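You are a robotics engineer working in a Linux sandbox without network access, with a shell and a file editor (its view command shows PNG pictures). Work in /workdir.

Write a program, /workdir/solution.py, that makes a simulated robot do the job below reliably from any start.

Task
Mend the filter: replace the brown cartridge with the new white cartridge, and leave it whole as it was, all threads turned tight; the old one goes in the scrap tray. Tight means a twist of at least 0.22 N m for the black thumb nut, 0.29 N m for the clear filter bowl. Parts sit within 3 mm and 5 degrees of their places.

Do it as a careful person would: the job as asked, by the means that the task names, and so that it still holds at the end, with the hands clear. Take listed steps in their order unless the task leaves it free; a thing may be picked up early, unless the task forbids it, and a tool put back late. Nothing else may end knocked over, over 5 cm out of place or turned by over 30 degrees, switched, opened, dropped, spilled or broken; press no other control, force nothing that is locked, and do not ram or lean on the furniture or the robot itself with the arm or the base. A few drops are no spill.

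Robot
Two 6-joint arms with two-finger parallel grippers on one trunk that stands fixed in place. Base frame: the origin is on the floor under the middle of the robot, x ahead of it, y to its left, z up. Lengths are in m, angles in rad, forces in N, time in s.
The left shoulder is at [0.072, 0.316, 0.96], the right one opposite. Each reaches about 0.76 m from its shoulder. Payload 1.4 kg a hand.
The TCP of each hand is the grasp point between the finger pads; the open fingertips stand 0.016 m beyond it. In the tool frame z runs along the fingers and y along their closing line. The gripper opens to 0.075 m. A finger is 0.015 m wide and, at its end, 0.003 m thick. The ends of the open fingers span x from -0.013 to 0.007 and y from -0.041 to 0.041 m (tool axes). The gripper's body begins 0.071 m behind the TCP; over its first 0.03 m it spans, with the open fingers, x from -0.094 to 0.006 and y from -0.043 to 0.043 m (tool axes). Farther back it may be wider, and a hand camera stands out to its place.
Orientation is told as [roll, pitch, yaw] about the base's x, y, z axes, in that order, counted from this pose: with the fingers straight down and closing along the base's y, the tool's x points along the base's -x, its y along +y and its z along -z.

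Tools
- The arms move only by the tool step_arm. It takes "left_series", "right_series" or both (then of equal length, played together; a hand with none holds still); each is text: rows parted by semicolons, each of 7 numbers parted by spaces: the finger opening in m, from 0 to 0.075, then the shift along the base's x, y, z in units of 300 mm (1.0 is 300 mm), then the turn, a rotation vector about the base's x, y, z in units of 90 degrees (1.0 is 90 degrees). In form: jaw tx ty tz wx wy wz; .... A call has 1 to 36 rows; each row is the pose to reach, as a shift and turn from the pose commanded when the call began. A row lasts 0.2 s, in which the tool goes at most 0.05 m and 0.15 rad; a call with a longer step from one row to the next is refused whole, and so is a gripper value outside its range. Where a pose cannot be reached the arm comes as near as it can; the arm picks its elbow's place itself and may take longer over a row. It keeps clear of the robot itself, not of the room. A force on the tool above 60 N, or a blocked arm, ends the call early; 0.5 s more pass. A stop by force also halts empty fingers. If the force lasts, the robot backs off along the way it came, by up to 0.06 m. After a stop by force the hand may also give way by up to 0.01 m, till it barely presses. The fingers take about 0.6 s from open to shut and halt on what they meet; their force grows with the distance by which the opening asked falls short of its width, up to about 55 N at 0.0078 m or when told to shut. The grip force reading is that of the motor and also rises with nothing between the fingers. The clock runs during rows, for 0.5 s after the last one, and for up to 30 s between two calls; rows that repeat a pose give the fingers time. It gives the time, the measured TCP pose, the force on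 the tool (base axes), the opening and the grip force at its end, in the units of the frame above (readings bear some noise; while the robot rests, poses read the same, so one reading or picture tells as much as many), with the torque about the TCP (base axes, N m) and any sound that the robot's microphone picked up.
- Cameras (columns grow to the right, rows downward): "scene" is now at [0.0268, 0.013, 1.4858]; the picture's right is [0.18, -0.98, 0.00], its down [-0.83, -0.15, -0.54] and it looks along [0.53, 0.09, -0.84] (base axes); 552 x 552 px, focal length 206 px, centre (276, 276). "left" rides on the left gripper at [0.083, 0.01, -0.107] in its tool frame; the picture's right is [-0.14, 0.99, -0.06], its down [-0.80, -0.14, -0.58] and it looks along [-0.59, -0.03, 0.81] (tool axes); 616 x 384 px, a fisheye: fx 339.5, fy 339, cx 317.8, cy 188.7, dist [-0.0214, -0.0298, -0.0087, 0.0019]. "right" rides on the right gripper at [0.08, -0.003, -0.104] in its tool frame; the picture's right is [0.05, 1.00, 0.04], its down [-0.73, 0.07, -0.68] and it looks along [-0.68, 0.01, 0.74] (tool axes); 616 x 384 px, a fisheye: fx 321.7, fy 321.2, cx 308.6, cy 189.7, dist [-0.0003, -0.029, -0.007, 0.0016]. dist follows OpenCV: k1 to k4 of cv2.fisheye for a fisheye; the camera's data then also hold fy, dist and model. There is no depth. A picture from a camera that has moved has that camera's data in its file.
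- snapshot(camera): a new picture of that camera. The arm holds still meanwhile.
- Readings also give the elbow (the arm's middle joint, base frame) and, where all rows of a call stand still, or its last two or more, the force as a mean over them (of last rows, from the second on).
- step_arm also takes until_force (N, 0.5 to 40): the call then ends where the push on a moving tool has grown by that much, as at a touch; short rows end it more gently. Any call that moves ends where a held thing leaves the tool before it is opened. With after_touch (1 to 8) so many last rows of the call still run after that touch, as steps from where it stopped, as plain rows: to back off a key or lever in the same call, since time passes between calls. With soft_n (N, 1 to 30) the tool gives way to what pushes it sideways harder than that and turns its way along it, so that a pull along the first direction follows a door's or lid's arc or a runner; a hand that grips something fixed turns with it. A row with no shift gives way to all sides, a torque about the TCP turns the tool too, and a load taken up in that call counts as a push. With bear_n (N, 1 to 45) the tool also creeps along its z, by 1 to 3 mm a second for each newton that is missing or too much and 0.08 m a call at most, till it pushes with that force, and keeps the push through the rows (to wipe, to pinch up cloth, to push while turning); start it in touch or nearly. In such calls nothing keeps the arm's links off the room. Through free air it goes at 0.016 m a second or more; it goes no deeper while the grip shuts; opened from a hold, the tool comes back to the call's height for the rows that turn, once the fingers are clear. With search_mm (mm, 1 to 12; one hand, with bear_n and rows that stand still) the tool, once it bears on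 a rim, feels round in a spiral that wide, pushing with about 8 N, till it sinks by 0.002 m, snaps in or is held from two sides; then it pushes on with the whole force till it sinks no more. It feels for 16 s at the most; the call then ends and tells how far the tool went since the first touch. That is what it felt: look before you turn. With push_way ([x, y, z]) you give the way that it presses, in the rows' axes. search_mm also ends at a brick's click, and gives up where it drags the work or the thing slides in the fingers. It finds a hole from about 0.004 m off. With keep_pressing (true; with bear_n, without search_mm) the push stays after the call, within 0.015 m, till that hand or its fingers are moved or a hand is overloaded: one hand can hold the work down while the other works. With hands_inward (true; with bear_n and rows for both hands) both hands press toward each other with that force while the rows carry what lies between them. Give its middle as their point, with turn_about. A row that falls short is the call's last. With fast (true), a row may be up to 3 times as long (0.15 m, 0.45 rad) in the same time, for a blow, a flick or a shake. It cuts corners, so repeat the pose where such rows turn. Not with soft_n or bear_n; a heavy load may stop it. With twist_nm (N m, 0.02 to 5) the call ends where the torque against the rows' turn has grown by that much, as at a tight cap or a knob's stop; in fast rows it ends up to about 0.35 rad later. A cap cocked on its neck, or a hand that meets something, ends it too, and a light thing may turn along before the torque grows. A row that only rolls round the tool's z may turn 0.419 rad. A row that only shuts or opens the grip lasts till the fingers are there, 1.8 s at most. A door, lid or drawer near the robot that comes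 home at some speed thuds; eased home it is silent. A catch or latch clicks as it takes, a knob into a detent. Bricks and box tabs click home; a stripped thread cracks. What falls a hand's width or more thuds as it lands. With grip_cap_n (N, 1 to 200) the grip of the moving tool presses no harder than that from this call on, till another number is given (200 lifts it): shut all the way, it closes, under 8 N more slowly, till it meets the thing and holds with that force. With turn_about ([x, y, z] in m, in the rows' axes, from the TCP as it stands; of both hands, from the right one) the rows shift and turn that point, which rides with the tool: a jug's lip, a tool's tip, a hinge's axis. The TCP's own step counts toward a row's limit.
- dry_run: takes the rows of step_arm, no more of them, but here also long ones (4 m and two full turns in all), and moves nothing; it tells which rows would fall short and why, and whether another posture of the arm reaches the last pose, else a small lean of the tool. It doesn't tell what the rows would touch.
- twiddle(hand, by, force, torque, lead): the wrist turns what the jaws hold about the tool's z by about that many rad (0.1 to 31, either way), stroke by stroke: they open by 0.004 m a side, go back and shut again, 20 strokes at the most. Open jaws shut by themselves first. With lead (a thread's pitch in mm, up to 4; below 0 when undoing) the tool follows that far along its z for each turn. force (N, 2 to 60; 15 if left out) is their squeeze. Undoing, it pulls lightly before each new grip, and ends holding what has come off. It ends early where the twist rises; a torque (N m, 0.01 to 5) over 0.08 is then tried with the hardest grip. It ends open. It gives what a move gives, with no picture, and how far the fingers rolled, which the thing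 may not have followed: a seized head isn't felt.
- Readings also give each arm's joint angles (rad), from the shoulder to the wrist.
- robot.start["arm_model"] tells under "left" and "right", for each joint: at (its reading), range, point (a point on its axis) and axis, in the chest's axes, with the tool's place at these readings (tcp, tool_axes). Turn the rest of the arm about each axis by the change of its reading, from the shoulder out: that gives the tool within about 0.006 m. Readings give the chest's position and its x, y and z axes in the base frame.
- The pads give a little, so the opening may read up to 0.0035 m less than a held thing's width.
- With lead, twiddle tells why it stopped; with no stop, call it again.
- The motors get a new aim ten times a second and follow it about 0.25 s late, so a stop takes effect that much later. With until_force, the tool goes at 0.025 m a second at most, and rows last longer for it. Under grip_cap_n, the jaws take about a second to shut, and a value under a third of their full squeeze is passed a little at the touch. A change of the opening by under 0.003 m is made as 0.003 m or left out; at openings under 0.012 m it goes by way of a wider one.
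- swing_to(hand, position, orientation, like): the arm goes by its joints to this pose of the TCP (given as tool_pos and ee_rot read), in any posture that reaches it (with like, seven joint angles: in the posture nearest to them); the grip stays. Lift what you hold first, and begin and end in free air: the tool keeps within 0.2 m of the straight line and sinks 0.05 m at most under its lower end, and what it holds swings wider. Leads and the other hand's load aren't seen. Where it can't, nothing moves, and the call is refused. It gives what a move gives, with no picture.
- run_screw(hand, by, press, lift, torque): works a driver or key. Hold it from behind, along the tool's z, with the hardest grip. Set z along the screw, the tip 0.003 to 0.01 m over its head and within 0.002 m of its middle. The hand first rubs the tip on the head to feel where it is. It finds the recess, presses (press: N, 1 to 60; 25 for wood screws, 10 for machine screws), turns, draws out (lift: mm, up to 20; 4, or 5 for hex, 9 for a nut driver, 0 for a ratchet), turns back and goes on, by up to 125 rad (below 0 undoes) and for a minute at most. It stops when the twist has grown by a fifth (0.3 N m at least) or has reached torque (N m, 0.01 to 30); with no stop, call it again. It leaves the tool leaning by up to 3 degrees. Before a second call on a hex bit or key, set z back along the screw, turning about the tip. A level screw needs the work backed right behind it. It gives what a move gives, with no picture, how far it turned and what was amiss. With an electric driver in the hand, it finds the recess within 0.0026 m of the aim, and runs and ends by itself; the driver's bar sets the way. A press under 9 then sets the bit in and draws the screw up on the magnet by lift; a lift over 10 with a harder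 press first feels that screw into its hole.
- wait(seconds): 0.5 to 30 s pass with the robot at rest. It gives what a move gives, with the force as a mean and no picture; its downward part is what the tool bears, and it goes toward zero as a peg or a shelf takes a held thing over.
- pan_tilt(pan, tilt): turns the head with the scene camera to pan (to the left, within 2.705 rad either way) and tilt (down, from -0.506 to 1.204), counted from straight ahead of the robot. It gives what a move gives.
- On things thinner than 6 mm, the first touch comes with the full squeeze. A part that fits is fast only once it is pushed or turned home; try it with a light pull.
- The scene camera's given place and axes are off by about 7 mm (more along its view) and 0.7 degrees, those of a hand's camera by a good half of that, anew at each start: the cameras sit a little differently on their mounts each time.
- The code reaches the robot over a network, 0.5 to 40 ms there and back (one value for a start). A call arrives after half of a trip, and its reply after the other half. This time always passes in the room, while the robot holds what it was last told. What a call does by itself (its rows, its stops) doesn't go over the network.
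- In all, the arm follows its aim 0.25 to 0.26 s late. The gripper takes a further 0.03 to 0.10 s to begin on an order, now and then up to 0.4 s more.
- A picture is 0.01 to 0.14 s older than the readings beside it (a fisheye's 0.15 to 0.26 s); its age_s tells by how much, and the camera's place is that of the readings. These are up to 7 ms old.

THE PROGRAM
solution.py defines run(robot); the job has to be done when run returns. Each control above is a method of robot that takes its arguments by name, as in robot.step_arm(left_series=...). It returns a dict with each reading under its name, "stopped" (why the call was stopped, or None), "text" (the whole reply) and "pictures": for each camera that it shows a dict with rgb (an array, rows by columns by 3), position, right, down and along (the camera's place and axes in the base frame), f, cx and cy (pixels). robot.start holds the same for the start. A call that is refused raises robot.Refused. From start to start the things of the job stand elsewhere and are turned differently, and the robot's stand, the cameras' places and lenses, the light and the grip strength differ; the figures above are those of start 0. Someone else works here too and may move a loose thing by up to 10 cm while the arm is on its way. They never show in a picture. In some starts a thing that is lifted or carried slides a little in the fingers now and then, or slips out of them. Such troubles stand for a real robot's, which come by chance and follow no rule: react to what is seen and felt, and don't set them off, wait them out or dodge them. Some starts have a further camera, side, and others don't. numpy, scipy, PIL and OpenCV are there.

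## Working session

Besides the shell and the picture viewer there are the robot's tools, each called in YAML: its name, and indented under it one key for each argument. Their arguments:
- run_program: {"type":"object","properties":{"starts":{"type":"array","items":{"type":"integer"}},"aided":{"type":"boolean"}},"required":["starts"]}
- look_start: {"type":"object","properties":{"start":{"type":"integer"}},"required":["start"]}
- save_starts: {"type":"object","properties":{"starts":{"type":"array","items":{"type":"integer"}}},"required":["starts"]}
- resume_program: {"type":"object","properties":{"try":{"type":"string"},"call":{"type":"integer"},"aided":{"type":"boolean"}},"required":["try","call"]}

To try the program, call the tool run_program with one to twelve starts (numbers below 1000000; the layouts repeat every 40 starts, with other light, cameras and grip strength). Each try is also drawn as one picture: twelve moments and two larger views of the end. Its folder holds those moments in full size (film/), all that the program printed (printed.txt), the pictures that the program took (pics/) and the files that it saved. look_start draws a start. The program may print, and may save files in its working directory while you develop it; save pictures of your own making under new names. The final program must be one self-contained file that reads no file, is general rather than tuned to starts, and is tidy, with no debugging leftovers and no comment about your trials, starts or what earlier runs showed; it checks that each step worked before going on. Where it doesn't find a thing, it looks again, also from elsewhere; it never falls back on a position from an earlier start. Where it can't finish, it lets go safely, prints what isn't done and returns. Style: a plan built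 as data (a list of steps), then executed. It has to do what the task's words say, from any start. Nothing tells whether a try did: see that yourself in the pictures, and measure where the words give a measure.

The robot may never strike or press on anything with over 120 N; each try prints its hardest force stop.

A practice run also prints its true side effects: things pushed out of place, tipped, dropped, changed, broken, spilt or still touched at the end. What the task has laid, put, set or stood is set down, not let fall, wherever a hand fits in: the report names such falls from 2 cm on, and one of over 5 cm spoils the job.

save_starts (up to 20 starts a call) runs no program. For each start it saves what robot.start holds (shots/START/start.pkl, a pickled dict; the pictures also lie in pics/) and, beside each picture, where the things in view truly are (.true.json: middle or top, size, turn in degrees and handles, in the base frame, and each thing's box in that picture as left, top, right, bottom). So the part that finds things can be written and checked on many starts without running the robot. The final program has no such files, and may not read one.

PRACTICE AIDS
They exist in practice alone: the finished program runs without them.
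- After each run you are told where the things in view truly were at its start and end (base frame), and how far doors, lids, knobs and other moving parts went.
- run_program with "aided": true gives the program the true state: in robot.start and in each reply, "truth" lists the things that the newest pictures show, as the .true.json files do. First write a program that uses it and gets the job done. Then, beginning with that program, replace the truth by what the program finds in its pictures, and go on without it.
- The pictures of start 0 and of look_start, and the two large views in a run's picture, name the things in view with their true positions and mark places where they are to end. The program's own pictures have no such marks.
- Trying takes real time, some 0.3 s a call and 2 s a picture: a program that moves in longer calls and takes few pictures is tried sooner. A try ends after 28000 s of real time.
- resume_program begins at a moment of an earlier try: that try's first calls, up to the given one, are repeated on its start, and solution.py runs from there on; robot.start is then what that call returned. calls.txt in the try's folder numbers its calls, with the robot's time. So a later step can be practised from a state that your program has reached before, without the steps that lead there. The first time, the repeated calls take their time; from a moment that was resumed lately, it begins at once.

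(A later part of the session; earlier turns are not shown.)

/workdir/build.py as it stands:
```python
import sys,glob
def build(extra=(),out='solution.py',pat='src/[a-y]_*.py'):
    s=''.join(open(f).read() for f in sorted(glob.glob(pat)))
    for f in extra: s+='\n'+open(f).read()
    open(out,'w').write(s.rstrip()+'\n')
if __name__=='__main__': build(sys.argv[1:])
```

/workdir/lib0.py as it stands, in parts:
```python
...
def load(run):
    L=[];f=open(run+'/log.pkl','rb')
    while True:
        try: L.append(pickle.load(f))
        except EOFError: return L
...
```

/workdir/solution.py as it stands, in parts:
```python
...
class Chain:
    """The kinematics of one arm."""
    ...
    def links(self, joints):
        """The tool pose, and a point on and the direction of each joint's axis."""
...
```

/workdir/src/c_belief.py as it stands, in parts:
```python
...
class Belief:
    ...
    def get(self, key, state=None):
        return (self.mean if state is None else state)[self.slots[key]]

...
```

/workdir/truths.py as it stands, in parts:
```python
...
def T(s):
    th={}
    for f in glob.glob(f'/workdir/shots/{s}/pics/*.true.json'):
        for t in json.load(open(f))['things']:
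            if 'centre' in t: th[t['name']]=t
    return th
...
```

```bash
cd /workdir && cat e3.py; cat geo.py; cat dev.py scenes.py t4.py res.py; ls runs; ls runs/020_*
```

```text
def main(robot):
    rig=restore(robot,BLOB);B=rig.belief;L,R=rig.left,rig.right
    F=FILTER[:-1]
    B.put('nut','head',[0,0,.1103,0,0,0],[0,0,.0005,0,0,0])
    y0,y1=1.55,-.2
    for s in range(24):
        R0=R.pose;t=time.time()
        o=stroke(rig,L,'nut',.019,y0,y1,.042,.0252,np.zeros(6),-.00036)
        B.mean[B.slots['nut'][2]]-=.00036
        print(s,'%.1f %.1f'%(robot.t,time.time()-t),wr(rig,L),'L',(o*1000).round(1),'R',(offset(R0,R.pose)*1000).round(1))
        if s%6==0 or s>18: B.loosen('nut',[0,0,.001,0,0,0]);B.loosen('head',[.001,.001,0,0,0,.01]);look(rig,L,F);tr(robot);print(B.get('nut'))
        if (L.aim-L.joints)[5]<-.033: break
    save(rig,'s9')
    rig.set_jaw(L,.04);rig.reach(L,top(B,'nut',.019,1.6),.002);rig.set_jaw(L,0);P=L.pose;c=B.point('nut');R0=R.pose
    for k in range(22):
        a=-.06*(k+1);arc(rig,L,spun(P,c,a+.06),c,-.06,rest=2)
        print(k,wr(rig,L),'L',(offset(P,L.pose)*1000).round(1),'R',(offset(R0,R.pose)*1000).round(1),[x for x in rig.reply['text'].split('\n') if 'sound' in x or 'heard' in x])
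        if k%3==2: robot.snapshot(camera='right');tr(robot)
        if abs(offset(R0,R.pose)[5])>.15: break
from lib0 import *
from scipy.spatial import cKDTree
def grid(a,b,d=0.005):
    return np.stack(np.meshgrid(*[np.linspace(a[i],b[i],max(2,int(abs(b[i]-a[i])/d)+1)) for i in range(3)]),-1).reshape(-1,3)
def hand(g):
    P=[]
    for s,back in((1,-0.08),(-1,-0.105)):
        for z in np.arange(0.016,-0.069,-0.004):
            x0=max(back,np.interp(-z,[-.016,.033,.042,.05],[-.006,-.055,-.075,-.105])); t=np.interp(-z,[-.016,.012,.05],[.003,.008,.025])
            P.append(grid([x0,s*g,z],[.007,s*(g+t),z]))
    P.append(grid([-.094,-.043,-.071],[.006,.043,-.09])); P.append(grid([-.094,-.015,-.09],[-.07,.015,-.11]))
    for z in np.arange(-.09,-.2,-.008): P.append(circ([-.044,0,z],.029,24))
    P.append(grid([-.015,-.004,-.12],[.08,.004,-.128]))
    P.append(grid([-.013]*3,[.013]*3)@rv([0,-0.7,0]).T+[.09,0,-.115])
    return np.unique(np.vstack(P).round(4),axis=0)
def cyl(a,b,r):
    d=(b-a);L=np.linalg.norm(d);d/=L;u=np.cross(d,[.3,.5,.8]);u/=np.linalg.norm(u);v=np.cross(d,u);an=np.linspace(0,6.28,24)
    return np.vstack([a+d*t+r*(np.outer(np.cos(an),u)+np.outer(np.sin(an),v)) for t in np.linspace(0,L,int(L/.008)+2)])
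def wrist(K,q):
    p,R,P,A=K.fk(q,True); c=p+R@[-.044,0,-.166]; o=P[4]-c;o/=np.linalg.norm(o)
    return np.vstack([cyl(c+o*.035,c+o*.105,.034),cyl(P[3],P[2],.032)])
if __name__=='__main__':
    st=pickle.load(open('shots/0/start.pkl','rb'));KL=Kin(st,'left');KR=Kin(st,'right')
    c=np.array([0.43,0.24,0.74]); HL=hand(0.034)
    yaws=np.radians(np.arange(-120,121,15)); TL=[]
    for y in yaws:
        p=c+[0,0,.118];q,e=KL.ik(p,ori(y)); TL.append(cKDTree(np.vstack([p+HL@ori(y).T,wrist(KL,q)])) if e<1e-4 else None)
    out=[]
    for kind,phi,r,g in [('hex',30,.042,.015),('nip',35,.057,.012),('nip',45,.057,.012)]:
      HR=hand(g)
      for mode,psis in (('S',[10,20,25,30]),('D',[30,40,50])):
       for psi in psis:
        best={}
        for sg in (1,-1):
          for az in range(-180,180,15):
            u=rv([0,0,np.radians(az)])[:,0]; w=rv(u*np.radians(phi*sg))@[0,0,1]; a=np.radians(psi)
            z=-(w*np.cos(a)+u*np.sin(a)); x=(u*np.cos(a)-w*np.sin(a))*(1 if mode=='D' else -1); R=np.array([x,np.cross(z,x),z]).T
            p=c+[0,0,.0165]+u*r-R@[-.002,0,.009]
            q,e=KR.ik(p,R,[.9,1.2,1.2,.5,1.57,0])
            if e>1e-4: continue
            X=p+HR@R.T; low=(X[HR[:,2]<-.02][:,2].min()-c[2]); X=np.vstack([X,wrist(KR,q)])
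            col=np.hypot(*(X[X[:,2]>c[2]+.04]-c)[:,:2].T).min()-.029
            d=np.array([t.query(X[::2],distance_upper_bound=.08)[0].min() if t else 0 for t in TL]); win=[min(d[i:i+5]) for i in range(len(d)-4)]
            i=np.argmax(win); best.setdefault(sg,[]).append((round(win[i],3),az,int(np.degrees(yaws[i+2])),round(q[2],2),round(low,3),round(col,3)))
        for sg in best: print(kind,phi,mode,psi,sg,'low,col',*best[sg][0][4:],[(float(b[0]),b[1],b[2],float(b[3])) for b in sorted(best[sg],reverse=True)[:4]],len(best[sg]))
import pickle,glob,json,sys,time,os
for _f in sorted(glob.glob('/workdir/src/[a-y]_*.py')): exec(compile(open(_f).read(),_f,'exec'))
from lib0 import load,rpy2R
from mont import mont,plot
from truths import T as TRUE
np.set_printoptions(precision=4,suppress=True,linewidth=170)
def draw(belief,P,side,names,state=None,k=3,half=None):
    o=Outline(belief,P,side,names,belief.mean if state is None else state);u=o.pixels(o.state)
    im=cv2.resize((255*(P.rgb[...,::-1]/255)**.75).astype('uint8'),None,fx=k,fy=k,interpolation=cv2.INTER_CUBIC)
    for p,kd in zip(u,o.kinds): cv2.circle(im,(int(p[0]*k+k/2),int(p[1]*k+k/2)),1,[(0,255,0),(0,255,255),(0,0,255)][kd],-1)
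    if half:
        c=((u.min(0)+u.max(0))/2*k).astype(int) if len(u) else np.array([308*k,192*k]); im=np.pad(im,((half*k,)*2,(half*k,)*2,(0,0)))[c[1]:c[1]+2*half*k,c[0]:c[0]+2*half*k]
    return im
from dev import *
def scenes(pat='runs/020_*',which=-1):
    for r in sorted(glob.glob(pat),key=lambda r:int(r.split('start')[1])):
        f=[x for x in sorted(glob.glob(r+'/pics/*scene.png')) if not x.endswith('000_scene.png')];L=[x for n,k,x in load(r) if n=='snapshot' and 'scene' in x['pictures']]
        if not L: continue
        s=int(r.split('start')[1]);t=TRUE(s%40)
        if s%40==37: t['white cartridge']=dict(centre=[0.106,-0.473,0.769])
        yield s,Picture(dict(L[which]['pictures']['scene'],rgb=cv2.imread(f[which])[...,::-1])),t
from scenes import *
ims=[]
for s,P,t in scenes(*sys.argv[1:2]):
    t0=time.time()
    try: b=Bench(P,.74)
    except Trouble as e: print(s,e);continue
    im=sample(P.rgb,P.pixels(apply(inverse(P.pose),np.dstack([GRID,0*GRID[...,0]+.74]))))[...,::-1].astype('uint8').copy()
    for m,c in((b.bare>0.004,(0,255,0)),(b.from_tray<0,(0,0,255)),(b.mat,(255,0,0)),(b.from_leaflet<0,(255,0,255)),(b.from_walls<0,(0,255,255))):
        cv2.drawContours(im,cv2.findContours(np.uint8(m),cv2.RETR_LIST,1)[0],-1,c,1)
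    for i,p in enumerate(b.filter_places): cv2.circle(im,tuple(cells(p).astype(int)),4,(255,255,0),-1 if i==0 else 1)
    cp=cap_places(P,.74+.067,b.from_mat<.1);print([((c-t['white cartridge']['centre'][:2])*1000).round() for c in cp],end=' ')
    print(s,'%.1f'%(time.time()-t0),len(b.filter_places),((b.filter_places[0]-t['brass filter head']['centre'][:2])*1000).round(),((b.tray-t['scrap tray']['centre'][:2])*1000).round())
    ims.append(np.ascontiguousarray(im.transpose(1,0,2)[::-1,::-1]))
mont(ims,'v/a.png',4)
import sys,base64,zlib,pickle
b=open(sys.argv[1],'rb').read();print('call',pickle.loads(b)[0])
open('blob.py','w').write('BLOB=%r\n'%base64.b64encode(zlib.compress(b)).decode())
003_start0
004_start0
005_start0
006_start0
006_start3
007_start3
008_start0
009_start0
009_start11
009_start12
009_start15
009_start29
009_start3
009_start30
009_start33
010_start0
011_start0
012_start29
013_start32
014_start32
015_start32
016_start32
017_start32
018_start32
019_start32
020_start0
020_start1
020_start13
020_start19
020_start21
020_start27
020_start28
020_start31
020_start36
020_start37
020_start5
020_start7
runs/020_start0:
calls.txt
film
film.png
log.pkl
out.txt
pics
printed.txt
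solution.py

runs/020_start1:
calls.txt
film
film.png
log.pkl
out.txt
pics
printed.txt
solution.py

runs/020_start13:
calls.txt
film
film.png
log.pkl
out.txt
pics
printed.txt
solution.py

runs/020_start19:
calls.txt
film
film.png
log.pkl
out.txt
pics
printed.txt
solution.py

runs/020_start21:
calls.txt
film
film.png
log.pkl
out.txt
pics
printed.txt
solution.py

runs/020_start27:
calls.txt
film
film.png
log.pkl
out.txt
pics
printed.txt
solution.py

runs/020_start28:
calls.txt
film
film.png
log.pkl
out.txt
pics
printed.txt
solution.py

runs/020_start31:
calls.txt
film
film.png
log.pkl
out.txt
pics
printed.txt
solution.py

runs/020_start36:
calls.txt
film
film.png
log.pkl
out.txt
pics
printed.txt
solution.py

runs/020_start37:
calls.txt
film
film.png
log.pkl
out.txt
pics
printed.txt
solution.py

runs/020_start5:
calls.txt
film
film.png
log.pkl
out.txt
pics
printed.txt
solution.py

runs/020_start7:
calls.txt
film
film.png
log.pkl
out.txt
pics
printed.txt
solution.py
```

```bash
cd /workdir && for r in 015 016 017 018 019; do echo == $r; ls runs/${r}_start32; sed -n '/^def main/,$p' runs/${r}_start32/solution.py; done 2>/dev/null | head -250
```

```text
== 015
calls.txt
film
film.png
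fit002.jpg
fit004.jpg
fit006.jpg
fit008.jpg
fit010.jpg
fit012.jpg
fit014.jpg
fit016.jpg
fit019.jpg
fit026.jpg
fit034.jpg
fit037.jpg
fit039.jpg
fit041.jpg
fit043.jpg
fit045.jpg
fit050.jpg
fit052.jpg
fit055.jpg
fit057.jpg
log.pkl
out.txt
pics
printed.txt
s1.pkl
s2.pkl
solution.py
def main(robot):
    rig=newrig(robot);B=rig.belief;L,R=rig.left,rig.right
    h=robot.truth[TN['head']]
    B.put('head','table',[*h['centre'][:2],0,0,0,np.radians(h['yaw'])],[.01,.01,0,0,0,.1])
    B.put('old','head',[0,0,.0443,0,0,0],[.0005,.0005,0,0,0,0]);B.put('nut','head',[0,0,.103,0,0,0],[0,0,.001,0,0,0]);B.put('bowl','head',[0,0,.0338,0,0,0],[0,0,.001,0,0,0])
    for yaw,pitch,back,hh in [(.2,.3,.08,.22),(.9,.2,.05,.18),(-.7,.2,.05,.18),(.2,.6,.1,.1),(.2,0,.1,.18),(.9,0,0,.17),(.2,0,0,.16)]:
        rig.reach(L,frame(pointing(yaw,pitch),B.point('head',hh)-back*turn(UP*yaw)[:,0]),.01);look(rig,L,FILTER)
    rig.reach(L,top(B,'head',.112,.2),.002,.015);look(rig,L,FILTER)
    rig.reach(L,top(B,'head',.112,.2),.002)
    rig.set_jaw(L,0,30);print(wr(rig,L));B.hang('head','left');B.loosen('head',[.002,.002,.001,.02,.02,.03]);look(rig,L,FILTER);tr(robot)
    rig.reach(L,shifted(L.pose,UP*.03));print(wr(rig,L),L.bias);B.loosen('head',[.002,.002,.001,.02,.02,.03]);look(rig,L,FILTER);tr(robot)
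    goal=frame(turn(UP*np.radians(-70)),[.38,.25,B.table]);P=goal@inverse(B.pose('head'))@L.pose
    rig.reach(L,shifted(P,UP*.02));rig.glide(L,shifted(P,-UP*.015),.008,rest=2);print(wr(rig,L),offset(P,L.pose))
    rig.play({L:[L.joints]})
    B.hang('head','table');B.reset('head',0,0,[2,3,4]);B.loosen('head',[.003,.003,0,0,0,.05])
    rig.set_jaw(L,OPEN);L.bias*=0
    rig.reach(L,top(B,'head',.17,.8));look(rig,L,FILTER);tr(robot)
    rig.reach(L,frame(pointing(.8),[.3,.45,.95]),.02)
    az=np.radians(-70)
    for yaw,pitch,back,hh in [(1.0,.6,.2,.2),(1.6,.6,.16,.12),(.7,.7,.12,.1)]:
        rig.reach(R,frame(pointing(yaw,pitch),B.point('head',hh)-back*turn(UP*yaw)[:,0]),.01);look(rig,R,FILTER)
    for d in (.08,.03,.025):
        P=hold_pose(B,az,1);rig.reach(R,shifted(P,-P[:3,2]*d),.003 if d>.026 else .0015);look(rig,R,FILTER)
        if d==.03: rig.set_jaw(R,.036)
    save(rig,'s1')
    P=hold_pose(B,az,1);rig.glide(R,P,.006,rest=3);print(wr(rig,R),offset(P,R.pose));look(rig,R,FILTER);tr(robot)
    rig.set_jaw(R,0);rig.play({R:[R.joints+R.bias]*2});print(wr(rig,R));B.loosen('head',[.003,.003,0,0,0,.05]);look(rig,R,FILTER);tr(robot)
    rig.reach(L,top(B,'head',.18,.8));look(rig,L,FILTER);robot.snapshot(camera='scene')
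    save(rig,'s2')
== 016
calls.txt
film
film.png
log.pkl
out.txt
pics
printed.txt
s3.pkl
solution.py
def main(robot):
    rig=restore(robot,BLOB);B=rig.belief;L,R=rig.left,rig.right
    y0,y1=.2,1.4
    rig.reach(L,top(B,'bowl',.08,y0),.002,.02)
    for s in range(9):
        rig.set_jaw(L,0,35);P=L.pose;c=apply(P,[-.003,0,0]);R0=R.pose
        n=8 if s==0 else 1
        for k in range(n):
            sn=arc(rig,L,spun(P,c,(y1-y0)*k/n),c,(y1-y0)/n,rest=2,load=np.r_[0,0,1.5,0,0,0])
            print(s,wr(rig,L),wrench(L,sn).round(2),'L',(offset(spun(P,c,(y1-y0)*(k+1)/n),L.pose)*1000).round(1),'R',(offset(R0,R.pose)*1000).round(1))
        robot.snapshot(camera='right');tr(robot)
        rig.set_jaw(L,.07)
        arc(rig,L,top(B,'bowl',.08,y1),B.point('bowl'),y0-y1)
    save(rig,'s3')
== 017
calls.txt
film
film.png
fit116.jpg
fit121.jpg
fit126.jpg
fit128.jpg
fit129.jpg
fit131.jpg
fit132.jpg
fit139.jpg
fit142.jpg
fit144.jpg
fit145.jpg
fit155.jpg
fit168.jpg
fit181.jpg
fit194.jpg
fit207.jpg
fit220.jpg
fit233.jpg
fit246.jpg
fit259.jpg
fit264.jpg
log.pkl
out.txt
pics
printed.txt
s4.pkl
s5.pkl
solution.py
def main(robot):
    rig=restore(robot,BLOB);B=rig.belief;L,R=rig.left,rig.right
    y0,y1=.1,1.6
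    B.mean[B.slots['bowl'][2]]+=.005
    for s in range(12):
        rig.set_jaw(L,0,35);P=L.pose;c=apply(P,[-.003,0,0]);R0=R.pose
        a=y1-yaw_of(P)
        sn=arc(rig,L,P,c,a,.003,rest=2,load=np.r_[0,0,3,0,0,0]);rise=L.pose[2,3]-P[2,3]
        print(s,wr(rig,L),'L',(offset(spun(P,c,a),L.pose)*1000).round(1),'R',(offset(R0,R.pose)*1000).round(1))
        B.loosen('bowl',[0,0,.002,0,0,0]);B.loosen('head',[.001,.001,0,0,0,.01]);look(rig,R,FILTER);tr(robot);print(B.get('bowl'))
        if rise>.006: break
        rig.set_jaw(L,.07)
        arc(rig,L,top(B,'bowl',.08,y1),B.point('bowl'),y0-y1)
    B.hang('bowl','left');B.loosen('bowl',[.001,.001,.002,.01,.01,0])
    rig.reach(L,shifted(L.pose,UP*.03),stride=.01);look(rig,L,FILTER);look(rig,R,FILTER);tr(robot)
    rig.reach(L,shifted(L.pose,UP*.055),stride=.01);look(rig,L,FILTER);look(rig,R,FILTER);tr(robot)
    goal=frame(turn(UP*(B.get('bowl')[5]+.8)),[.36,.42,B.table]);P=goal@inverse(B.pose('bowl'))@L.pose
    rig.glide(L,shifted(P,UP*.12));rig.reach(L,shifted(P,UP*.01));rig.glide(L,shifted(P,-UP*.005),.006,rest=2);print(wr(rig,L),offset(P,L.pose))
    B.hang('bowl','table');B.reset('bowl',0,0,[2,3,4]);B.loosen('bowl',[.002,.002,0,0,0,0])
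    rig.set_jaw(L,OPEN);rig.reach(L,shifted(P,UP*.08));look(rig,L,['bowl']);tr(robot)
    F=FILTER[:-1]
    rig.reach(L,top(B,'nut',.05,y0));rig.set_jaw(L,.042);look(rig,L,F)
    rig.reach(L,top(B,'nut',.019,y0),.002,.01);look(rig,L,F);look(rig,R,F)
    save(rig,'s4')
    for s in range(40):
        rig.set_jaw(L,0,35);P=L.pose;c=apply(P,[-.003,0,0]);R0=R.pose
        a=y1-yaw_of(P);n=8 if s==0 else 1
        for k in range(n):
            sn=arc(rig,L,spun(P,c,a*k/n),c,a/n,.003,rest=2,load=np.r_[0,0,3,0,0,0]);rise=L.pose[2,3]-P[2,3]
            print(s,wr(rig,L),'L',(offset(spun(P,c,a*(k+1)/n),L.pose)*1000).round(1),'R',(offset(R0,R.pose)*1000).round(1))
        if s%3==0 or rise>.006: B.loosen('nut',[0,0,.001,0,0,0]);B.loosen('head',[.001,.001,0,0,0,.01]);look(rig,L,F);tr(robot);print(B.get('nut'))
        if rise>.006: break
        rig.set_jaw(L,.04)
        arc(rig,L,top(B,'nut',.019,y1),B.point('nut'),y0-y1)
    save(rig,'s5')
== 018
calls.txt
film
film.png
fit266.jpg
fit272.jpg
fit276.jpg
fit281.jpg
fit282.jpg
fit285.jpg
fit286.jpg
fit288.jpg
fit289.jpg
fit291.jpg
fit293.jpg
fit296.jpg
fit299.jpg
fit305.jpg
fit306.jpg
fit308.jpg
fit310.jpg
fit312.jpg
fit314.jpg
fit316.jpg
fit318.jpg
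log.pkl
out.txt
pics
printed.txt
s6.pkl
s7.pkl
s8.pkl
solution.py
def main(robot):
    rig=restore(robot,BLOB);B=rig.belief;L,R=rig.left,rig.right
    y0,y1=.1,1.6;F=FILTER[:-1]
    B.mean[B.slots['nut'][2]]+=.007
    B.hang('nut','left');B.reset('nut',[.003,0,-.019,0,0,0],[.002,.001,.002,.01,.01,0])
    rig.reach(L,shifted(L.pose,UP*.03),stride=.02);look(rig,L,['nut']);print(B.get('nut'))
    put_down(rig,L,'nut',[.45,.37],-1.3,.05)
    F=F[:-1]
    rig.glide(L,shifted(L.pose,UP*.1))
    rig.reach(L,top(B,'old',.11,.6));rig.set_jaw(L,.06);look(rig,L,F)
    rig.reach(L,top(B,'old',.052,.6),.002,.015);look(rig,L,F);look(rig,R,F)
    rig.set_jaw(L,0,20);B.hang('old','left');B.loosen('old',[.001,.001,.001,.01,.01,0]);print(wr(rig,L))
    rig.reach(L,shifted(L.pose,UP*.08),stride=.01);look(rig,L,F);look(rig,R,F);tr(robot);print(rel(B,'old'))
    P=L.pose
    rig.reach(L,shifted(P,[.02,.06,0]));look(rig,L,F);look(rig,R,F[:2])
    rig.reach(L,over(B,L,'old',.121,.6),.0015);look(rig,L,F);print(rel(B,'old'))
    save(rig,'s6')
    rig.glide(L,over(B,L,'old',.038,.6),.008,rest=2);print(wr(rig,L),rel(B,'old'));look(rig,L,F);tr(robot)
    rig.set_jaw(L,.06);B.put('old','head',[0,0,.0443,0,0,0],[.001,.001,0,0,0,0])
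    rig.reach(L,top(B,'old',.12,.6));look(rig,L,F);tr(robot);print(B.get('old'))
    rig.glide(L,top(B,'nut',.14,.3));rig.reach(L,top(B,'nut',.05,.3));look(rig,L,['nut'])
    rig.reach(L,top(B,'nut',.02,.3),.0015,.01);rig.set_jaw(L,0,35);B.hang('nut','left');B.loosen('nut',[.001,.002,.001,.01,.01,0])
    rig.glide(L,shifted(L.pose,UP*.14));F=FILTER[:-1]
    rig.reach(L,over(B,L,'nut',.122,y1),.0015);look(rig,L,F);look(rig,R,F);print(rel(B,'nut'));tr(robot)
    rig.reach(L,over(B,L,'nut',.118,y1),.001);look(rig,R,F);print(rel(B,'nut'));tr(robot)
    save(rig,'s7')
    rig.glide(L,over(B,L,'nut',.109,y1),.003,np.r_[0,0,-3,0,0,0],rest=2);print(wr(rig,L));look(rig,R,F);print(rel(B,'nut'));tr(robot)
    P=L.pose;c=B.point('head')
    for k in range(3):
        arc(rig,L,spun(P,c,-.5*k),c,-.5,rest=2,load=np.r_[0,0,-4,0,0,0]);print(wr(rig,L));look(rig,R,F);print(rel(B,'nut'));tr(robot)
    rig.glide(L,shifted(L.pose,UP*.003),load=np.r_[0,0,3,0,0,0],rest=2);look(rig,R,F);print(rel(B,'nut'));tr(robot)
    save(rig,'s8')
== 019
calls.txt
film
film.png
fit320.jpg
fit327.jpg
fit334.jpg
fit341.jpg
fit343.jpg
fit345.jpg
fit347.jpg
fit349.jpg
log.pkl
out.txt
pics
printed.txt
s9.pkl
solution.py
def main(robot):
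    rig=restore(robot,BLOB);B=rig.belief;L,R=rig.left,rig.right
    F=FILTER[:-1]
    B.put('nut','head',[0,0,.1103,0,0,0],[0,0,.0005,0,0,0])
    y0,y1=1.55,-.2
    for s in range(24):
        R0=R.pose;t=time.time()
        o=stroke(rig,L,'nut',.019,y0,y1,.042,.0252,np.zeros(6),-.00036)
        B.mean[B.slots['nut'][2]]-=.00036
        print(s,'%.1f %.1f'%(robot.t,time.time()-t),wr(rig,L),'L',(o*1000).round(1),'R',(offset(R0,R.pose)*1000).round(1))
        if s%6==0 or s>18: B.loosen('nut',[0,0,.001,0,0,0]);B.loosen('head',[.001,.001,0,0,0,.01]);look(rig,L,F);tr(robot);print(B.get('nut'))
        if (L.aim-L.joints)[5]<-.033: break
    save(rig,'s9')
    rig.set_jaw(L,.04);rig.reach(L,top(B,'nut',.019,1.6),.002);rig.set_jaw(L,0);P=L.pose;c=B.point('nut');R0=R.pose
    for k in range(22):
        a=-.06*(k+1);arc(rig,L,spun(P,c,a+.06),c,-.06,rest=2)
```

View /workdir/start0/pics/000_scene.png

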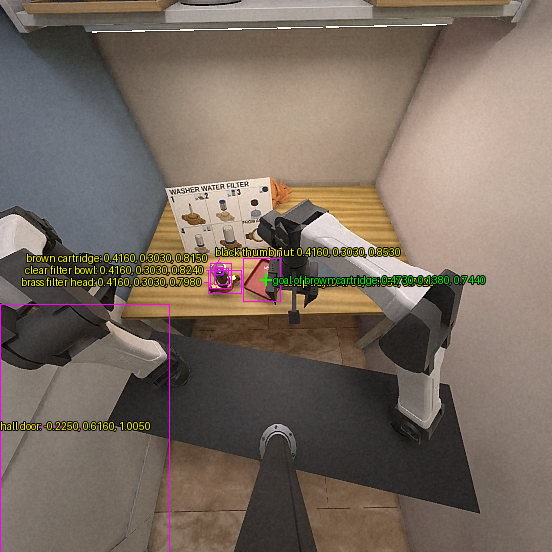

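```bash
cd /workdir && cat truths.py lib0.py mont.py; python - <<'E'
from truths import T
t=T(0)
for k,v in t.items(): print(k,{a:b for a,b in v.items() if a!='box'})
import numpy as np
for s in range(40):
    t=T(s)
    def g(n): 
        return np.round(t[n]['centre'][:2],2).tolist() if n in t else None
    h=t.get('brass filter head')
    print(s,'F',g('brass filter head'),round(h['yaw']) if h else None,'tray',g('scrap tray'),'new',g('white cartridge'),[ (k[:8],g(k)) for k in t if 'centre' in t[k] and k not in('brass filter head','scrap tray','white cartridge','black thumb nut','clear filter bowl','brown cartridge','hall door')])
E
python t4.py
```

```text
import json,glob,numpy as np
def T(s):
    th={}
    for f in glob.glob(f'/workdir/shots/{s}/pics/*.true.json'):
        for t in json.load(open(f))['things']:
            if 'centre' in t: th[t['name']]=t
    return th
if __name__=='__main__':
    R=[]
    for s in range(40):
        t=T(s);h=t['brass filter head'];b=t['clear filter bowl'];n=t['black thumb nut'];c=t['brown cartridge'];z=h['foot_top_z'][0]
        k=(h['size'][0]/.13+h['size'][2]/.1137)/2
        w=t.get('white cartridge')
        R.append([k,z,*(np.r_[h['size'],b['size'][1:],n['size'][1:],c['size'][1:],c['foot_top_z'][0]-z,b['centre'][2]-z,n['centre'][2]-z]/k*1000),(b['yaw']-h['yaw'])%360,(n['yaw']-h['yaw'])%360,1000*(w['foot_top_z'][0]-z) if w else 9])
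    R=np.array(R);np.set_printoptions(precision=3,suppress=True,linewidth=170)
    print(R.mean(0));print(R.min(0));print(R.max(0))
    print([(int(a),round(float(b),1)) for a,b in sorted(zip(R[:,14],R[:,12]))]);print([(int(a),round(float(b),1)) for a,b in sorted(zip(R[:,15],R[:,13]))])
import numpy as np, cv2, pickle
from scipy.spatial.transform import Rotation as Rot
np.set_printoptions(precision=4,suppress=True,linewidth=160)
R0=np.diag([-1.,1,-1])
def rpy2R(r): return Rot.from_euler('xyz',r).as_matrix()@R0
def R2rpy(R): return Rot.from_matrix(R@R0.T).as_euler('xyz')
def rv(v): return Rot.from_rotvec(v).as_matrix()
def lg(R): return Rot.from_matrix(R).as_rotvec()
def ori(yaw,pitch=0.): return rv([0,0,yaw])@rv([0,-pitch,0])@R0
class Kin:
    def __init__(s,st,side):
        m=st['arm_model'][side]; s.c=np.array(st['chest position'])
        k=[0,1,3,4,5,6]
        s.at=np.array(m['at'])[k]; s.rng=np.array(m['range'])[k]; s.pt=np.array(m['point'])[k]+s.c
        s.ax=np.array(m['axis'])[k]; s.ax/=np.linalg.norm(s.ax,axis=1)[:,None]
        s.tcp=np.array(m['tcp'])+s.c; s.R=Rot.from_matrix(np.array(m['tool_axes']).T).as_matrix()
    def fk(s,q,full=False):
        R=np.eye(3);t=np.zeros(3);P=[];A=[]
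        for i in range(6):
            P.append(R@s.pt[i]+t);A.append(R@s.ax[i])
            Ri=rv(s.ax[i]*(q[i]-s.at[i])); t=t+R@(s.pt[i]-Ri@s.pt[i]); R=R@Ri
        if full: return R@s.tcp+t,R@s.R,np.array(P),np.array(A)
        return R@s.tcp+t,R@s.R
    def ik(s,p,R,q=None):
        q=s.at.copy() if q is None else np.array(q)
        for i in range(60):
            p1,R1,P,A=s.fk(q,True); e=np.r_[p-p1,0.3*lg(R@R1.T)]
            if np.linalg.norm(e)<1e-5: break
            J=np.vstack([np.cross(A,p1-P).T,0.3*A.T]); d=np.linalg.solve(J.T@J+1e-5*np.eye(6),J.T@e)
            q=np.clip(q+d*min(1,0.4/np.abs(d).max()),s.rng[:,0],s.rng[:,1])
        return q,np.linalg.norm(e)
class Arm:
    def __init__(s,robot,side):
        s.r=robot;s.side=side;s.last=robot.start
        s.kin=Kin(robot.start,side) if 'arm_model' in robot.start else None
        s.cp,s.cR=s.pose(); s.jaw=min(0.075,s.last[side+'_finger_gap'])
    def pose(s): return np.array(s.last[s.side+'_tool_pos']),rpy2R(s.last[s.side+'_ee_rot'])
    def q(s): return np.array(s.last[s.side+'_joint angles'])[[0,1,3,4,5,6]]
    def rows(s,L,**kw):
        txt=';'.join(' '.join('%.5f'%v for v in [j,*((p-s.cp)/0.3),*(lg(R@s.cR.T)/(np.pi/2))]) for j,p,R in L)
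        s.last=s.r.step_arm(**{s.side+'_series':txt},**kw)
        s.jaw,s.cp,s.cR=L[-1]
        return s.last
    def go(s,p=None,R=None,jaw=None,v=0.04,w=0.13,hold=0,**kw):
        p=s.cp if p is None else np.array(p,float);R=s.cR if R is None else R; jaw=s.jaw if jaw is None else jaw
        d=lg(R@s.cR.T); n=int(max(1,np.ceil(np.linalg.norm(p-s.cp)/v),np.ceil(np.linalg.norm(d)/w)))
        L=[(jaw,s.cp+(p-s.cp)*k/n,rv(d*k/n)@s.cR) for k in range(1,n+1)]+[(jaw,p,R)]*hold
        for i in range(0,len(L),36): r=s.rows(L[i:i+36],**kw)
        return r
    def show(s,tag=''):
        l=s.last;S=s.side
        print(tag,'t',l['t'],'cmd',s.cp,R2rpy(s.cR),'pos',l[S+'_tool_pos'],l[S+'_ee_rot'],'F',l[S+'_contact_force'],'T',l[S+'_torque'],'gap',l[S+'_finger_gap'],l[S+'_gripper_force'],'stop',l['stopped'])
def thing(r,name):
    for t in r['truth'] if isinstance(r['truth'],list) else r['truth']['things']:
        if t['name']==name and 'centre' in t: return t
def camR(c): return Rot.from_matrix(np.array([c['right'],c['down'],c['along']]).T).as_matrix()
def projc(c,X):
    X=np.atleast_2d(X)
    if c.get('model')!='fisheye': return np.c_[c['cx']+c['f']*X[:,0]/X[:,2],c['cy']+c['f']*X[:,1]/X[:,2]]
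    r=np.hypot(X[:,0],X[:,1])+1e-12; th=np.arctan2(r,X[:,2]); k=c['dist']
    td=th*(1+k[0]*th**2+k[1]*th**4+k[2]*th**6+k[3]*th**8)
    return np.c_[c['cx']+c['f']*td*X[:,0]/r,c['cy']+c['fy']*td*X[:,1]/r]
def proj(c,P): return projc(c,(np.atleast_2d(P)-np.array(c['position']))@camR(c))
def circ(c,r,n=60):
    a=np.linspace(0,2*np.pi,n,endpoint=False); return np.array(c)+r*np.c_[np.cos(a),np.sin(a),0*a]
class Log:
    def __init__(s,r): s.r=r; s.start=r.start; s.Refused=r.Refused; s.f=open('log.pkl','wb'); s.put('start',{},r.start)
    def put(s,n,kw,r):
        d=dict(r); d['pictures']={k:{a:b for a,b in v.items() if a!='rgb'} for k,v in r.get('pictures',{}).items()}
        pickle.dump((n,kw,d),s.f); s.f.flush()
    def note(s,**kw): pickle.dump(('note',kw,{}),s.f); s.f.flush()
    def __getattr__(s,n):
        def f(**kw):
            r=getattr(s.r,n)(**kw); s.put(n,kw,r); return r
        return f
def load(run):
    L=[];f=open(run+'/log.pkl','rb')
    while True:
        try: L.append(pickle.load(f))
        except EOFError: return L
def tr(r,tag=''):
    print(tag,'|'.join(f"{t['name'].split()[-1] if 'cart' not in t['name'] else t['name'][:5]} {t['centre']} y{t['yaw']:.0f} t{t['tilt']}" for t in r['truth'] if t['name'] in('brass filter head','black thumb nut','clear filter bowl','brown cartridge','white cartridge')))
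def unproj(c,uv):
    uv=np.atleast_2d(np.array(uv,float))
    x=(uv[:,0]-c['cx'])/c['f']; y=(uv[:,1]-c['cy'])/c.get('fy',c['f'])
    if c.get('model')!='fisheye':
        d=np.c_[x,y,np.ones_like(x)]; return d/np.linalg.norm(d,axis=1)[:,None]
    td=np.hypot(x,y)+1e-12; th=td.copy(); k=c['dist']
    for i in range(12): th=td/(1+k[0]*th**2+k[1]*th**4+k[2]*th**6+k[3]*th**8)
    return np.c_[np.sin(th)*x/td,np.sin(th)*y/td,np.cos(th)]
import sys,cv2,numpy as np
def mont(files,out,cols=3,scale=1.0,crop=None,labels=None):
    ims=[]
    for i,f in enumerate(files):
        im=cv2.imread(f) if isinstance(f,str) else f
        if crop: im=im[crop[1]:crop[3],crop[0]:crop[2]]
        if scale!=1: im=cv2.resize(im,None,fx=scale,fy=scale,interpolation=cv2.INTER_CUBIC if scale>1 else cv2.INTER_AREA)
        im=im.copy()
        lab=labels[i] if labels else (f.split('/')[-1] if isinstance(f,str) else str(i))
        cv2.putText(im,str(lab),(3,14),0,0.45,(0,255,255),1)
        ims.append(im)
    h=max(i.shape[0] for i in ims); w=max(i.shape[1] for i in ims)
    rows=(len(ims)+cols-1)//cols
    M=np.zeros((rows*h,cols*w,3),np.uint8)
    for k,im in enumerate(ims):
        M[(k//cols)*h:(k//cols)*h+im.shape[0],(k%cols)*w:(k%cols)*w+im.shape[1]]=im
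    cv2.imwrite(out,M)
if __name__=='__main__':
    mont(sys.argv[4:],sys.argv[1],int(sys.argv[2]),float(sys.argv[3]))
def plot(x,y,c=None,w=300,h=200,line=False):
    im=np.full((h,w,3),255,np.uint8); x=np.array(x,float);y=np.array(y,float)
    fx=lambda v:int(30+(w-40)*(v-x.min())/(np.ptp(x)+1e-12)); fy=lambda v:int(h-20-(h-40)*(v-y.min())/(np.ptp(y)+1e-12))
    col=[(255,0,0),(0,0,255),(0,150,0),(0,0,0),(200,0,200),(0,160,220)]
    for i in range(len(x)):
        cv2.circle(im,(fx(x[i]),fy(y[i])),2,col[0 if c is None else int(c[i])%6],-1)
        if line and i: cv2.line(im,(fx(x[i-1]),fy(y[i-1])),(fx(x[i]),fy(y[i])),(150,150,150))
    for t,p in [(y.max(),(0,28)),(y.min(),(0,h-22)),(x.min(),(25,h-4)),(x.max(),(w-50,h-4))]: cv2.putText(im,'%.4g'%t,p,0,0.35,(0,0,0))
    cv2.rectangle(im,(0,0),(w-1,h-1),(0,0,0)); return im
brass filter head {'name': 'brass filter head', 'centre': [0.416, 0.303, 0.798], 'size': [0.133, 0.073, 0.116], 'yaw': -51.0, 'tilt': 0, 'foot_top_z': [0.74, 0.856]}
white cartridge {'name': 'white cartridge', 'centre': [0.545, -0.204, 0.779], 'size': [0.039, 0.039, 0.059], 'yaw': 4.0, 'tilt': 0, 'foot_top_z': [0.749, 0.808]}
black thumb nut {'name': 'black thumb nut', 'centre': [0.416, 0.303, 0.853], 'size': [0.028, 0.028, 0.015], 'yaw': 0.0, 'tilt': 0, 'foot_top_z': [0.846, 0.861]}
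clear filter bowl {'name': 'clear filter bowl', 'centre': [0.416, 0.303, 0.824], 'size': [0.058, 0.058, 0.101], 'yaw': -51.0, 'tilt': 0, 'foot_top_z': [0.774, 0.874]}
brown cartridge {'name': 'brown cartridge', 'centre': [0.416, 0.303, 0.815], 'size': [0.039, 0.039, 0.059], 'yaw': -51.0, 'tilt': 0, 'foot_top_z': [0.785, 0.845]}
scrap tray {'name': 'scrap tray', 'centre': [0.473, 0.138, 0.752], 'size': [0.14, 0.167, 0.023], 'yaw': 73.0, 'tilt': 0, 'foot_top_z': [0.74, 0.763]}
hall door {'name': 'hall door', 'centre': [-0.225, 0.616, 1.005], 'handles': [[0.133, 0.62, 0.98], [0.108, 0.749, 0.98]], 'moves': 'turns', 'axis': [0.0, 0.0, -1.0], 'pivot': [-0.622, 0.516, 0.0], 'now': 0.0, 'shut_open': [0.0, 100.0]}
0 F [0.42, 0.3] -51 tray [0.47, 0.14] new [0.55, -0.2] []
1 F [0.45, 0.45] -134 tray [0.52, 0.19] new [0.58, -0.14] []
2 F [0.44, 0.27] -68 tray [0.43, 0.04] new [0.41, -0.38] [('filter l', [0.69, 0.19])]
3 F [0.44, 0.24] -109 tray [0.51, -0.01] new [0.44, -0.35] []
4 F [0.54, 0.27] -118 tray [0.52, 0.07] new [0.57, -0.28] [('filter p', [0.58, -0.21])]
5 F [0.48, 0.11] -86 tray [0.44, -0.12] new [0.28, -0.36] [('filter p', [0.31, -0.38]), ('filter l', [0.71, -0.2])]
6 F [0.49, 0.25] -116 tray [0.56, 0.07] new [0.56, -0.32] [('filter p', [0.62, -0.2])]
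7 F [0.4, -0.01] -117 tray [0.31, -0.16] new [0.12, -0.52] [('filter p', [0.24, -0.5]), ('filter l', [0.63, -0.26])]
8 F [0.42, 0.32] -134 tray [0.46, 0.09] new [0.48, -0.2] [('filter p', [0.57, -0.15])]
9 F [0.52, 0.26] -62 tray [0.42, 0.04] new [0.4, -0.34] [('filter p', [0.5, -0.24])]
10 F [0.43, 0.21] -61 tray [0.46, 0.01] new [0.56, -0.32] [('filter p', [0.58, -0.28])]
11 F [0.36, 0.27] -144 tray [0.39, 0.04] new [0.39, -0.27] [('filter p', [0.5, -0.24]), ('filter l', [0.66, 0.15])]
12 F [0.49, 0.33] -111 tray [0.49, 0.13] new [0.55, -0.16] []
13 F [0.36, 0.26] -91 tray [0.41, 0.07] new [0.46, -0.28] [('filter l', [0.65, 0.2]), ('filter p', [0.54, -0.2])]
14 F [0.52, 0.19] -96 tray [0.52, 0.01] new [0.53, -0.34] []
15 F [0.42, 0.32] -74 tray [0.57, 0.14] new [0.61, -0.16] []
16 F [0.44, 0.23] -78 tray [0.5, 0.07] new [0.5, -0.21] [('filter l', [0.65, 0.26]), ('filter p', [0.58, -0.17])]
17 F [0.45, 0.34] -93 tray [0.41, 0.14] new [0.55, -0.19] [('filter p', [0.59, -0.09])]
18 F [0.48, 0.25] -109 tray [0.45, -0.02] new [0.44, -0.38] [('filter p', [0.56, -0.3])]
19 F [0.47, 0.21] -173 tray [0.5, 0.02] new [0.56, -0.28] []
20 F [0.48, 0.28] -135 tray [0.5, 0.05] new [0.42, -0.24] [('filter l', [0.7, 0.24]), ('filter p', [0.51, -0.21])]
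21 F [0.43, 0.37] -25 tray [0.48, 0.23] new [0.52, -0.1] [('filter p', [0.58, -0.02])]
22 F [0.52, 0.14] -120 tray [0.5, -0.03] new [0.5, -0.35] [('filter p', [0.62, -0.3])]
23 F [0.4, 0.27] -88 tray [0.37, -0.04] new [0.36, -0.35] [('filter p', [0.46, -0.31]), ('filter l', [0.66, 0.11])]
24 F [0.51, 0.3] -58 tray [0.45, 0.08] new [0.42, -0.23] [('filter p', [0.53, -0.18])]
25 F [0.36, 0.14] -34 tray [0.35, -0.06] new [0.32, -0.35] [('filter p', [0.4, -0.32]), ('filter l', [0.6, 0.1])]
26 F [0.53, 0.29] -117 tray [0.41, 0.13] new [0.44, -0.17] [('filter p', [0.58, -0.14])]
27 F [0.38, 0.41] -120 tray [0.39, 0.21] new [0.46, -0.15] [('filter p', [0.53, -0.14]), ('filter l', [0.68, 0.32])]
28 F [0.45, 0.39] -35 tray [0.41, 0.1] new [0.4, -0.27] [('filter p', [0.47, -0.21]), ('filter l', [0.7, 0.17])]
29 F [0.45, 0.26] -38 tray [0.43, 0.04] new [0.49, -0.28] []
30 F [0.38, 0.24] -125 tray [0.38, 0.03] new [0.36, -0.23] [('filter p', [0.46, -0.22]), ('filter l', [0.68, 0.18])]
31 F [0.19, 0.51] -95 tray [0.29, 0.25] new [0.5, -0.07] [('filter l', [0.56, 0.41]), ('filter p', [0.53, -0.02])]
32 F [0.4, 0.39] -82 tray [0.52, 0.09] new [0.51, -0.21] [('filter p', [0.62, -0.16])]
33 F [0.44, 0.22] -117 tray [0.41, 0.06] new [0.36, -0.3] [('filter p', [0.44, -0.23]), ('filter l', [0.66, 0.14])]
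34 F [0.44, 0.24] -70 tray [0.46, 0.08] new [0.45, -0.28] [('filter p', [0.58, -0.2]), ('filter l', [0.72, 0.19])]
35 F [0.39, 0.32] -77 tray [0.44, 0.12] new [0.51, -0.21] [('filter p', [0.56, -0.13])]
36 F [0.42, 0.0] -159 tray [0.26, -0.2] new [0.12, -0.53] [('filter l', [0.57, -0.29]), ('filter p', [0.19, -0.49])]
37 F [0.48, 0.08] -144 tray [0.32, -0.16] new None [('filter p', [0.25, -0.45]), ('filter l', [0.62, -0.24])]
38 F [0.46, 0.45] -47 tray None new [0.57, -0.16] [('filter p', [0.59, -0.1])]
39 F [0.47, 0.3] -37 tray [0.43, 0.1] new [0.6, -0.2] []
[array([-1., -8.]), array([175.,  16.]), array([115., 208.])] 0 0.2 3 [-8. -7.] [-3. -5.]
[array([14.,  5.]), array([162., -39.]), array([206., 149.])] 1 0.2 3 [ 7. -2.] [16.  5.]
[array([  3., -21.]), array([-45.,  19.]), array([  31., -133.])] 5 0.1 3 [  1. -11.] [  7. -14.]
[array([-1.,  4.]), array([ 67., 188.]), array([135., -88.])] 7 0.2 3 [ 3. -1.] [ 7. -2.]
[array([-12.,   6.]), array([-68.,  42.]), array([112., -30.])] 13 0.1 3 [-17.  -3.] [-14.   3.]
[array([15., -9.]), array([-61.,  11.]), array([107., -61.])] 19 0.2 3 [12. -6.] [16. -5.]
[array([-5.,  5.]), array([131.,  -7.]), array([115., 201.])] 21 0.1 3 [-17.   1.] [-5.  7.]
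[array([-9., -8.]), array([139., -84.]), array([-89.,  20.])] 27 0.1 3 [-16.  -9.] [-9. -4.]
[array([-1.,  0.]), array([143., 176.]), array([-65.,  36.])] 28 0.1 3 [ -8. -12.] [ 3. -4.]
[array([-8.,  8.]), array([120.,  -8.]), array([ 60., 196.])] 31 0.1 3 [-12.  23.] [-8. 10.]
[array([-11.,  -2.]), array([ 73., 198.]), array([ 93., -70.])] 36 0.1 3 [  25. -752.] [-7.  1.]
[array([ 6., -3.]), array([138., -91.]), array([ 58., -19.])] 37 0.1 3 [ 5. -9.] [11. -5.]
```

View /workdir/v/a.png

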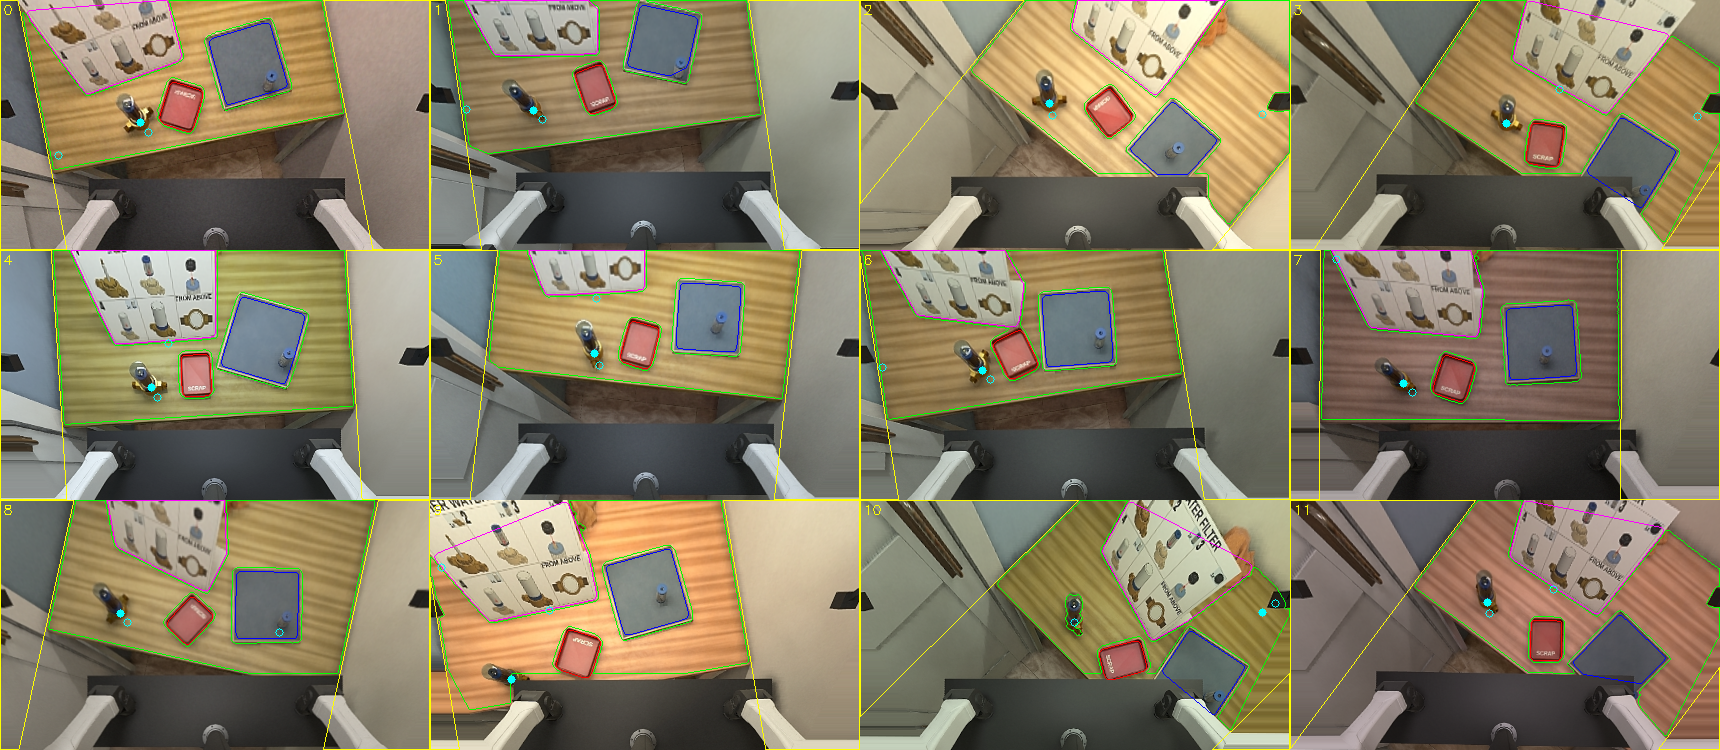

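```bash
cd /workdir && sed -n '/^def main/,$p' runs/020_start0/solution.py > e4.py; cat e4.py; cat runs/020_start0/calls.txt; python - <<'E'
from dev import *
for n,k,r in load('runs/020_start0'): print(n,list(r['pictures']), r.get('text','')[:700].replace('\n',' | ') if n in('step_arm',) else '')
st=pickle.load(open('shots/0/start.pkl','rb'));c=Chain(st,'left');print(c.low,c.high);print(c.links(np.array([0,0,np.pi/2,np.pi/2,np.pi/2,0])))
E
python build.py devlib.py e4.py
```

```text
def main(robot):
    rig=Rig(robot);Q=np.array([0,-.7,1.7,.57,1.57,0])
    rig.play({a:list(np.linspace(a.joints,Q,15)[1:])+[Q]*2 for a in (rig.left,rig.right)})
    for t in (.7,1.05):
        rig.call('pan_tilt',pan=0,tilt=t);rig.call('wait',seconds=.5);robot.snapshot(camera='scene')
1 3.8 s step_arm
2 5.0 s pan_tilt
3 6.0 s wait
4 6.1 s snapshot
5 7.4 s pan_tilt
6 8.4 s wait
7 8.4 s snapshot
start ['scene', 'right', 'left'] 
step_arm [] t: 3.8 | left_tool_pos: [0.3242, 0.3009, 1.291] | left_ee_rot: [0.319, -1.539, -0.323] | left_contact_force: [0.2, 2.7, -1.0] | left_mean force: [-0.15, 2.7, -3.17] | left_torque: [0.06, 0.16, -0.08] | left_finger_gap: 0.075 | left_gripper_force: 0.0 | left_joint angles: [-0.009, -0.703, 0.0, 1.716, 0.586, 1.56, -0.01] | left_elbow: [-0.0908, 0.2992, 1.161] | right_tool_pos: [0.3216, -0.2959, 1.3004] | right_ee_rot: [0.901, -1.557, -0.889] | right_contact_force: [-0.2, 3.2, 4.3] | right_mean force: [-0.34, 2.42, 4.38] | right_torque: [0.03, 0.15, -0.02] | right_finger_gap: 0.075 | right_gripper_force: 0.1 | right_joint angles: [0.016, -0.7, 0.0, 1.689, 0.59, 1.573, 0.01] | right_elbow: [-0.09, -0.3019, 1.1621] | left joints allo
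pan_tilt [] 
wait [] 
snapshot ['scene'] 
pan_tilt [] 
wait [] 
snapshot ['scene'] 
[-2.5831 -1.5359  0.0349 -1.5359  0.0349 -2.0595] [3.0194 2.0595 3.0543 1.5359 3.1067 2.0595]
(array([[-1.    , -0.    , -0.0001,  0.2811],
       [-0.    ,  1.    ,  0.0001,  0.3002],
       [ 0.0001,  0.0001, -1.    ,  1.0435],
       [ 0.    ,  0.    ,  0.    ,  1.    ]]), array([[0.0601, 0.3001, 0.919 ],
       [0.0801, 0.3001, 0.9599],
       [0.0802, 0.3001, 1.2239],
       [0.3251, 0.3001, 1.2839],
       [0.3646, 0.3001, 1.2098],
       [0.3251, 0.3001, 1.1746]]), array([[ 0.    ,  0.    , -1.    ],
       [-0.    ,  1.    ,  0.    ],
       [-0.    ,  1.    , -0.    ],
       [-0.    ,  1.    ,  0.    ],
       [ 1.    ,  0.    , -0.0001],
       [ 0.0001, -0.    ,  1.    ]]))
```

```bash
cd /workdir && sed -i 's/for t in (.7,1.05)/for t in (1.05,)/' e4.py && python build.py devlib.py e4.py
```

```text
(no output)
```

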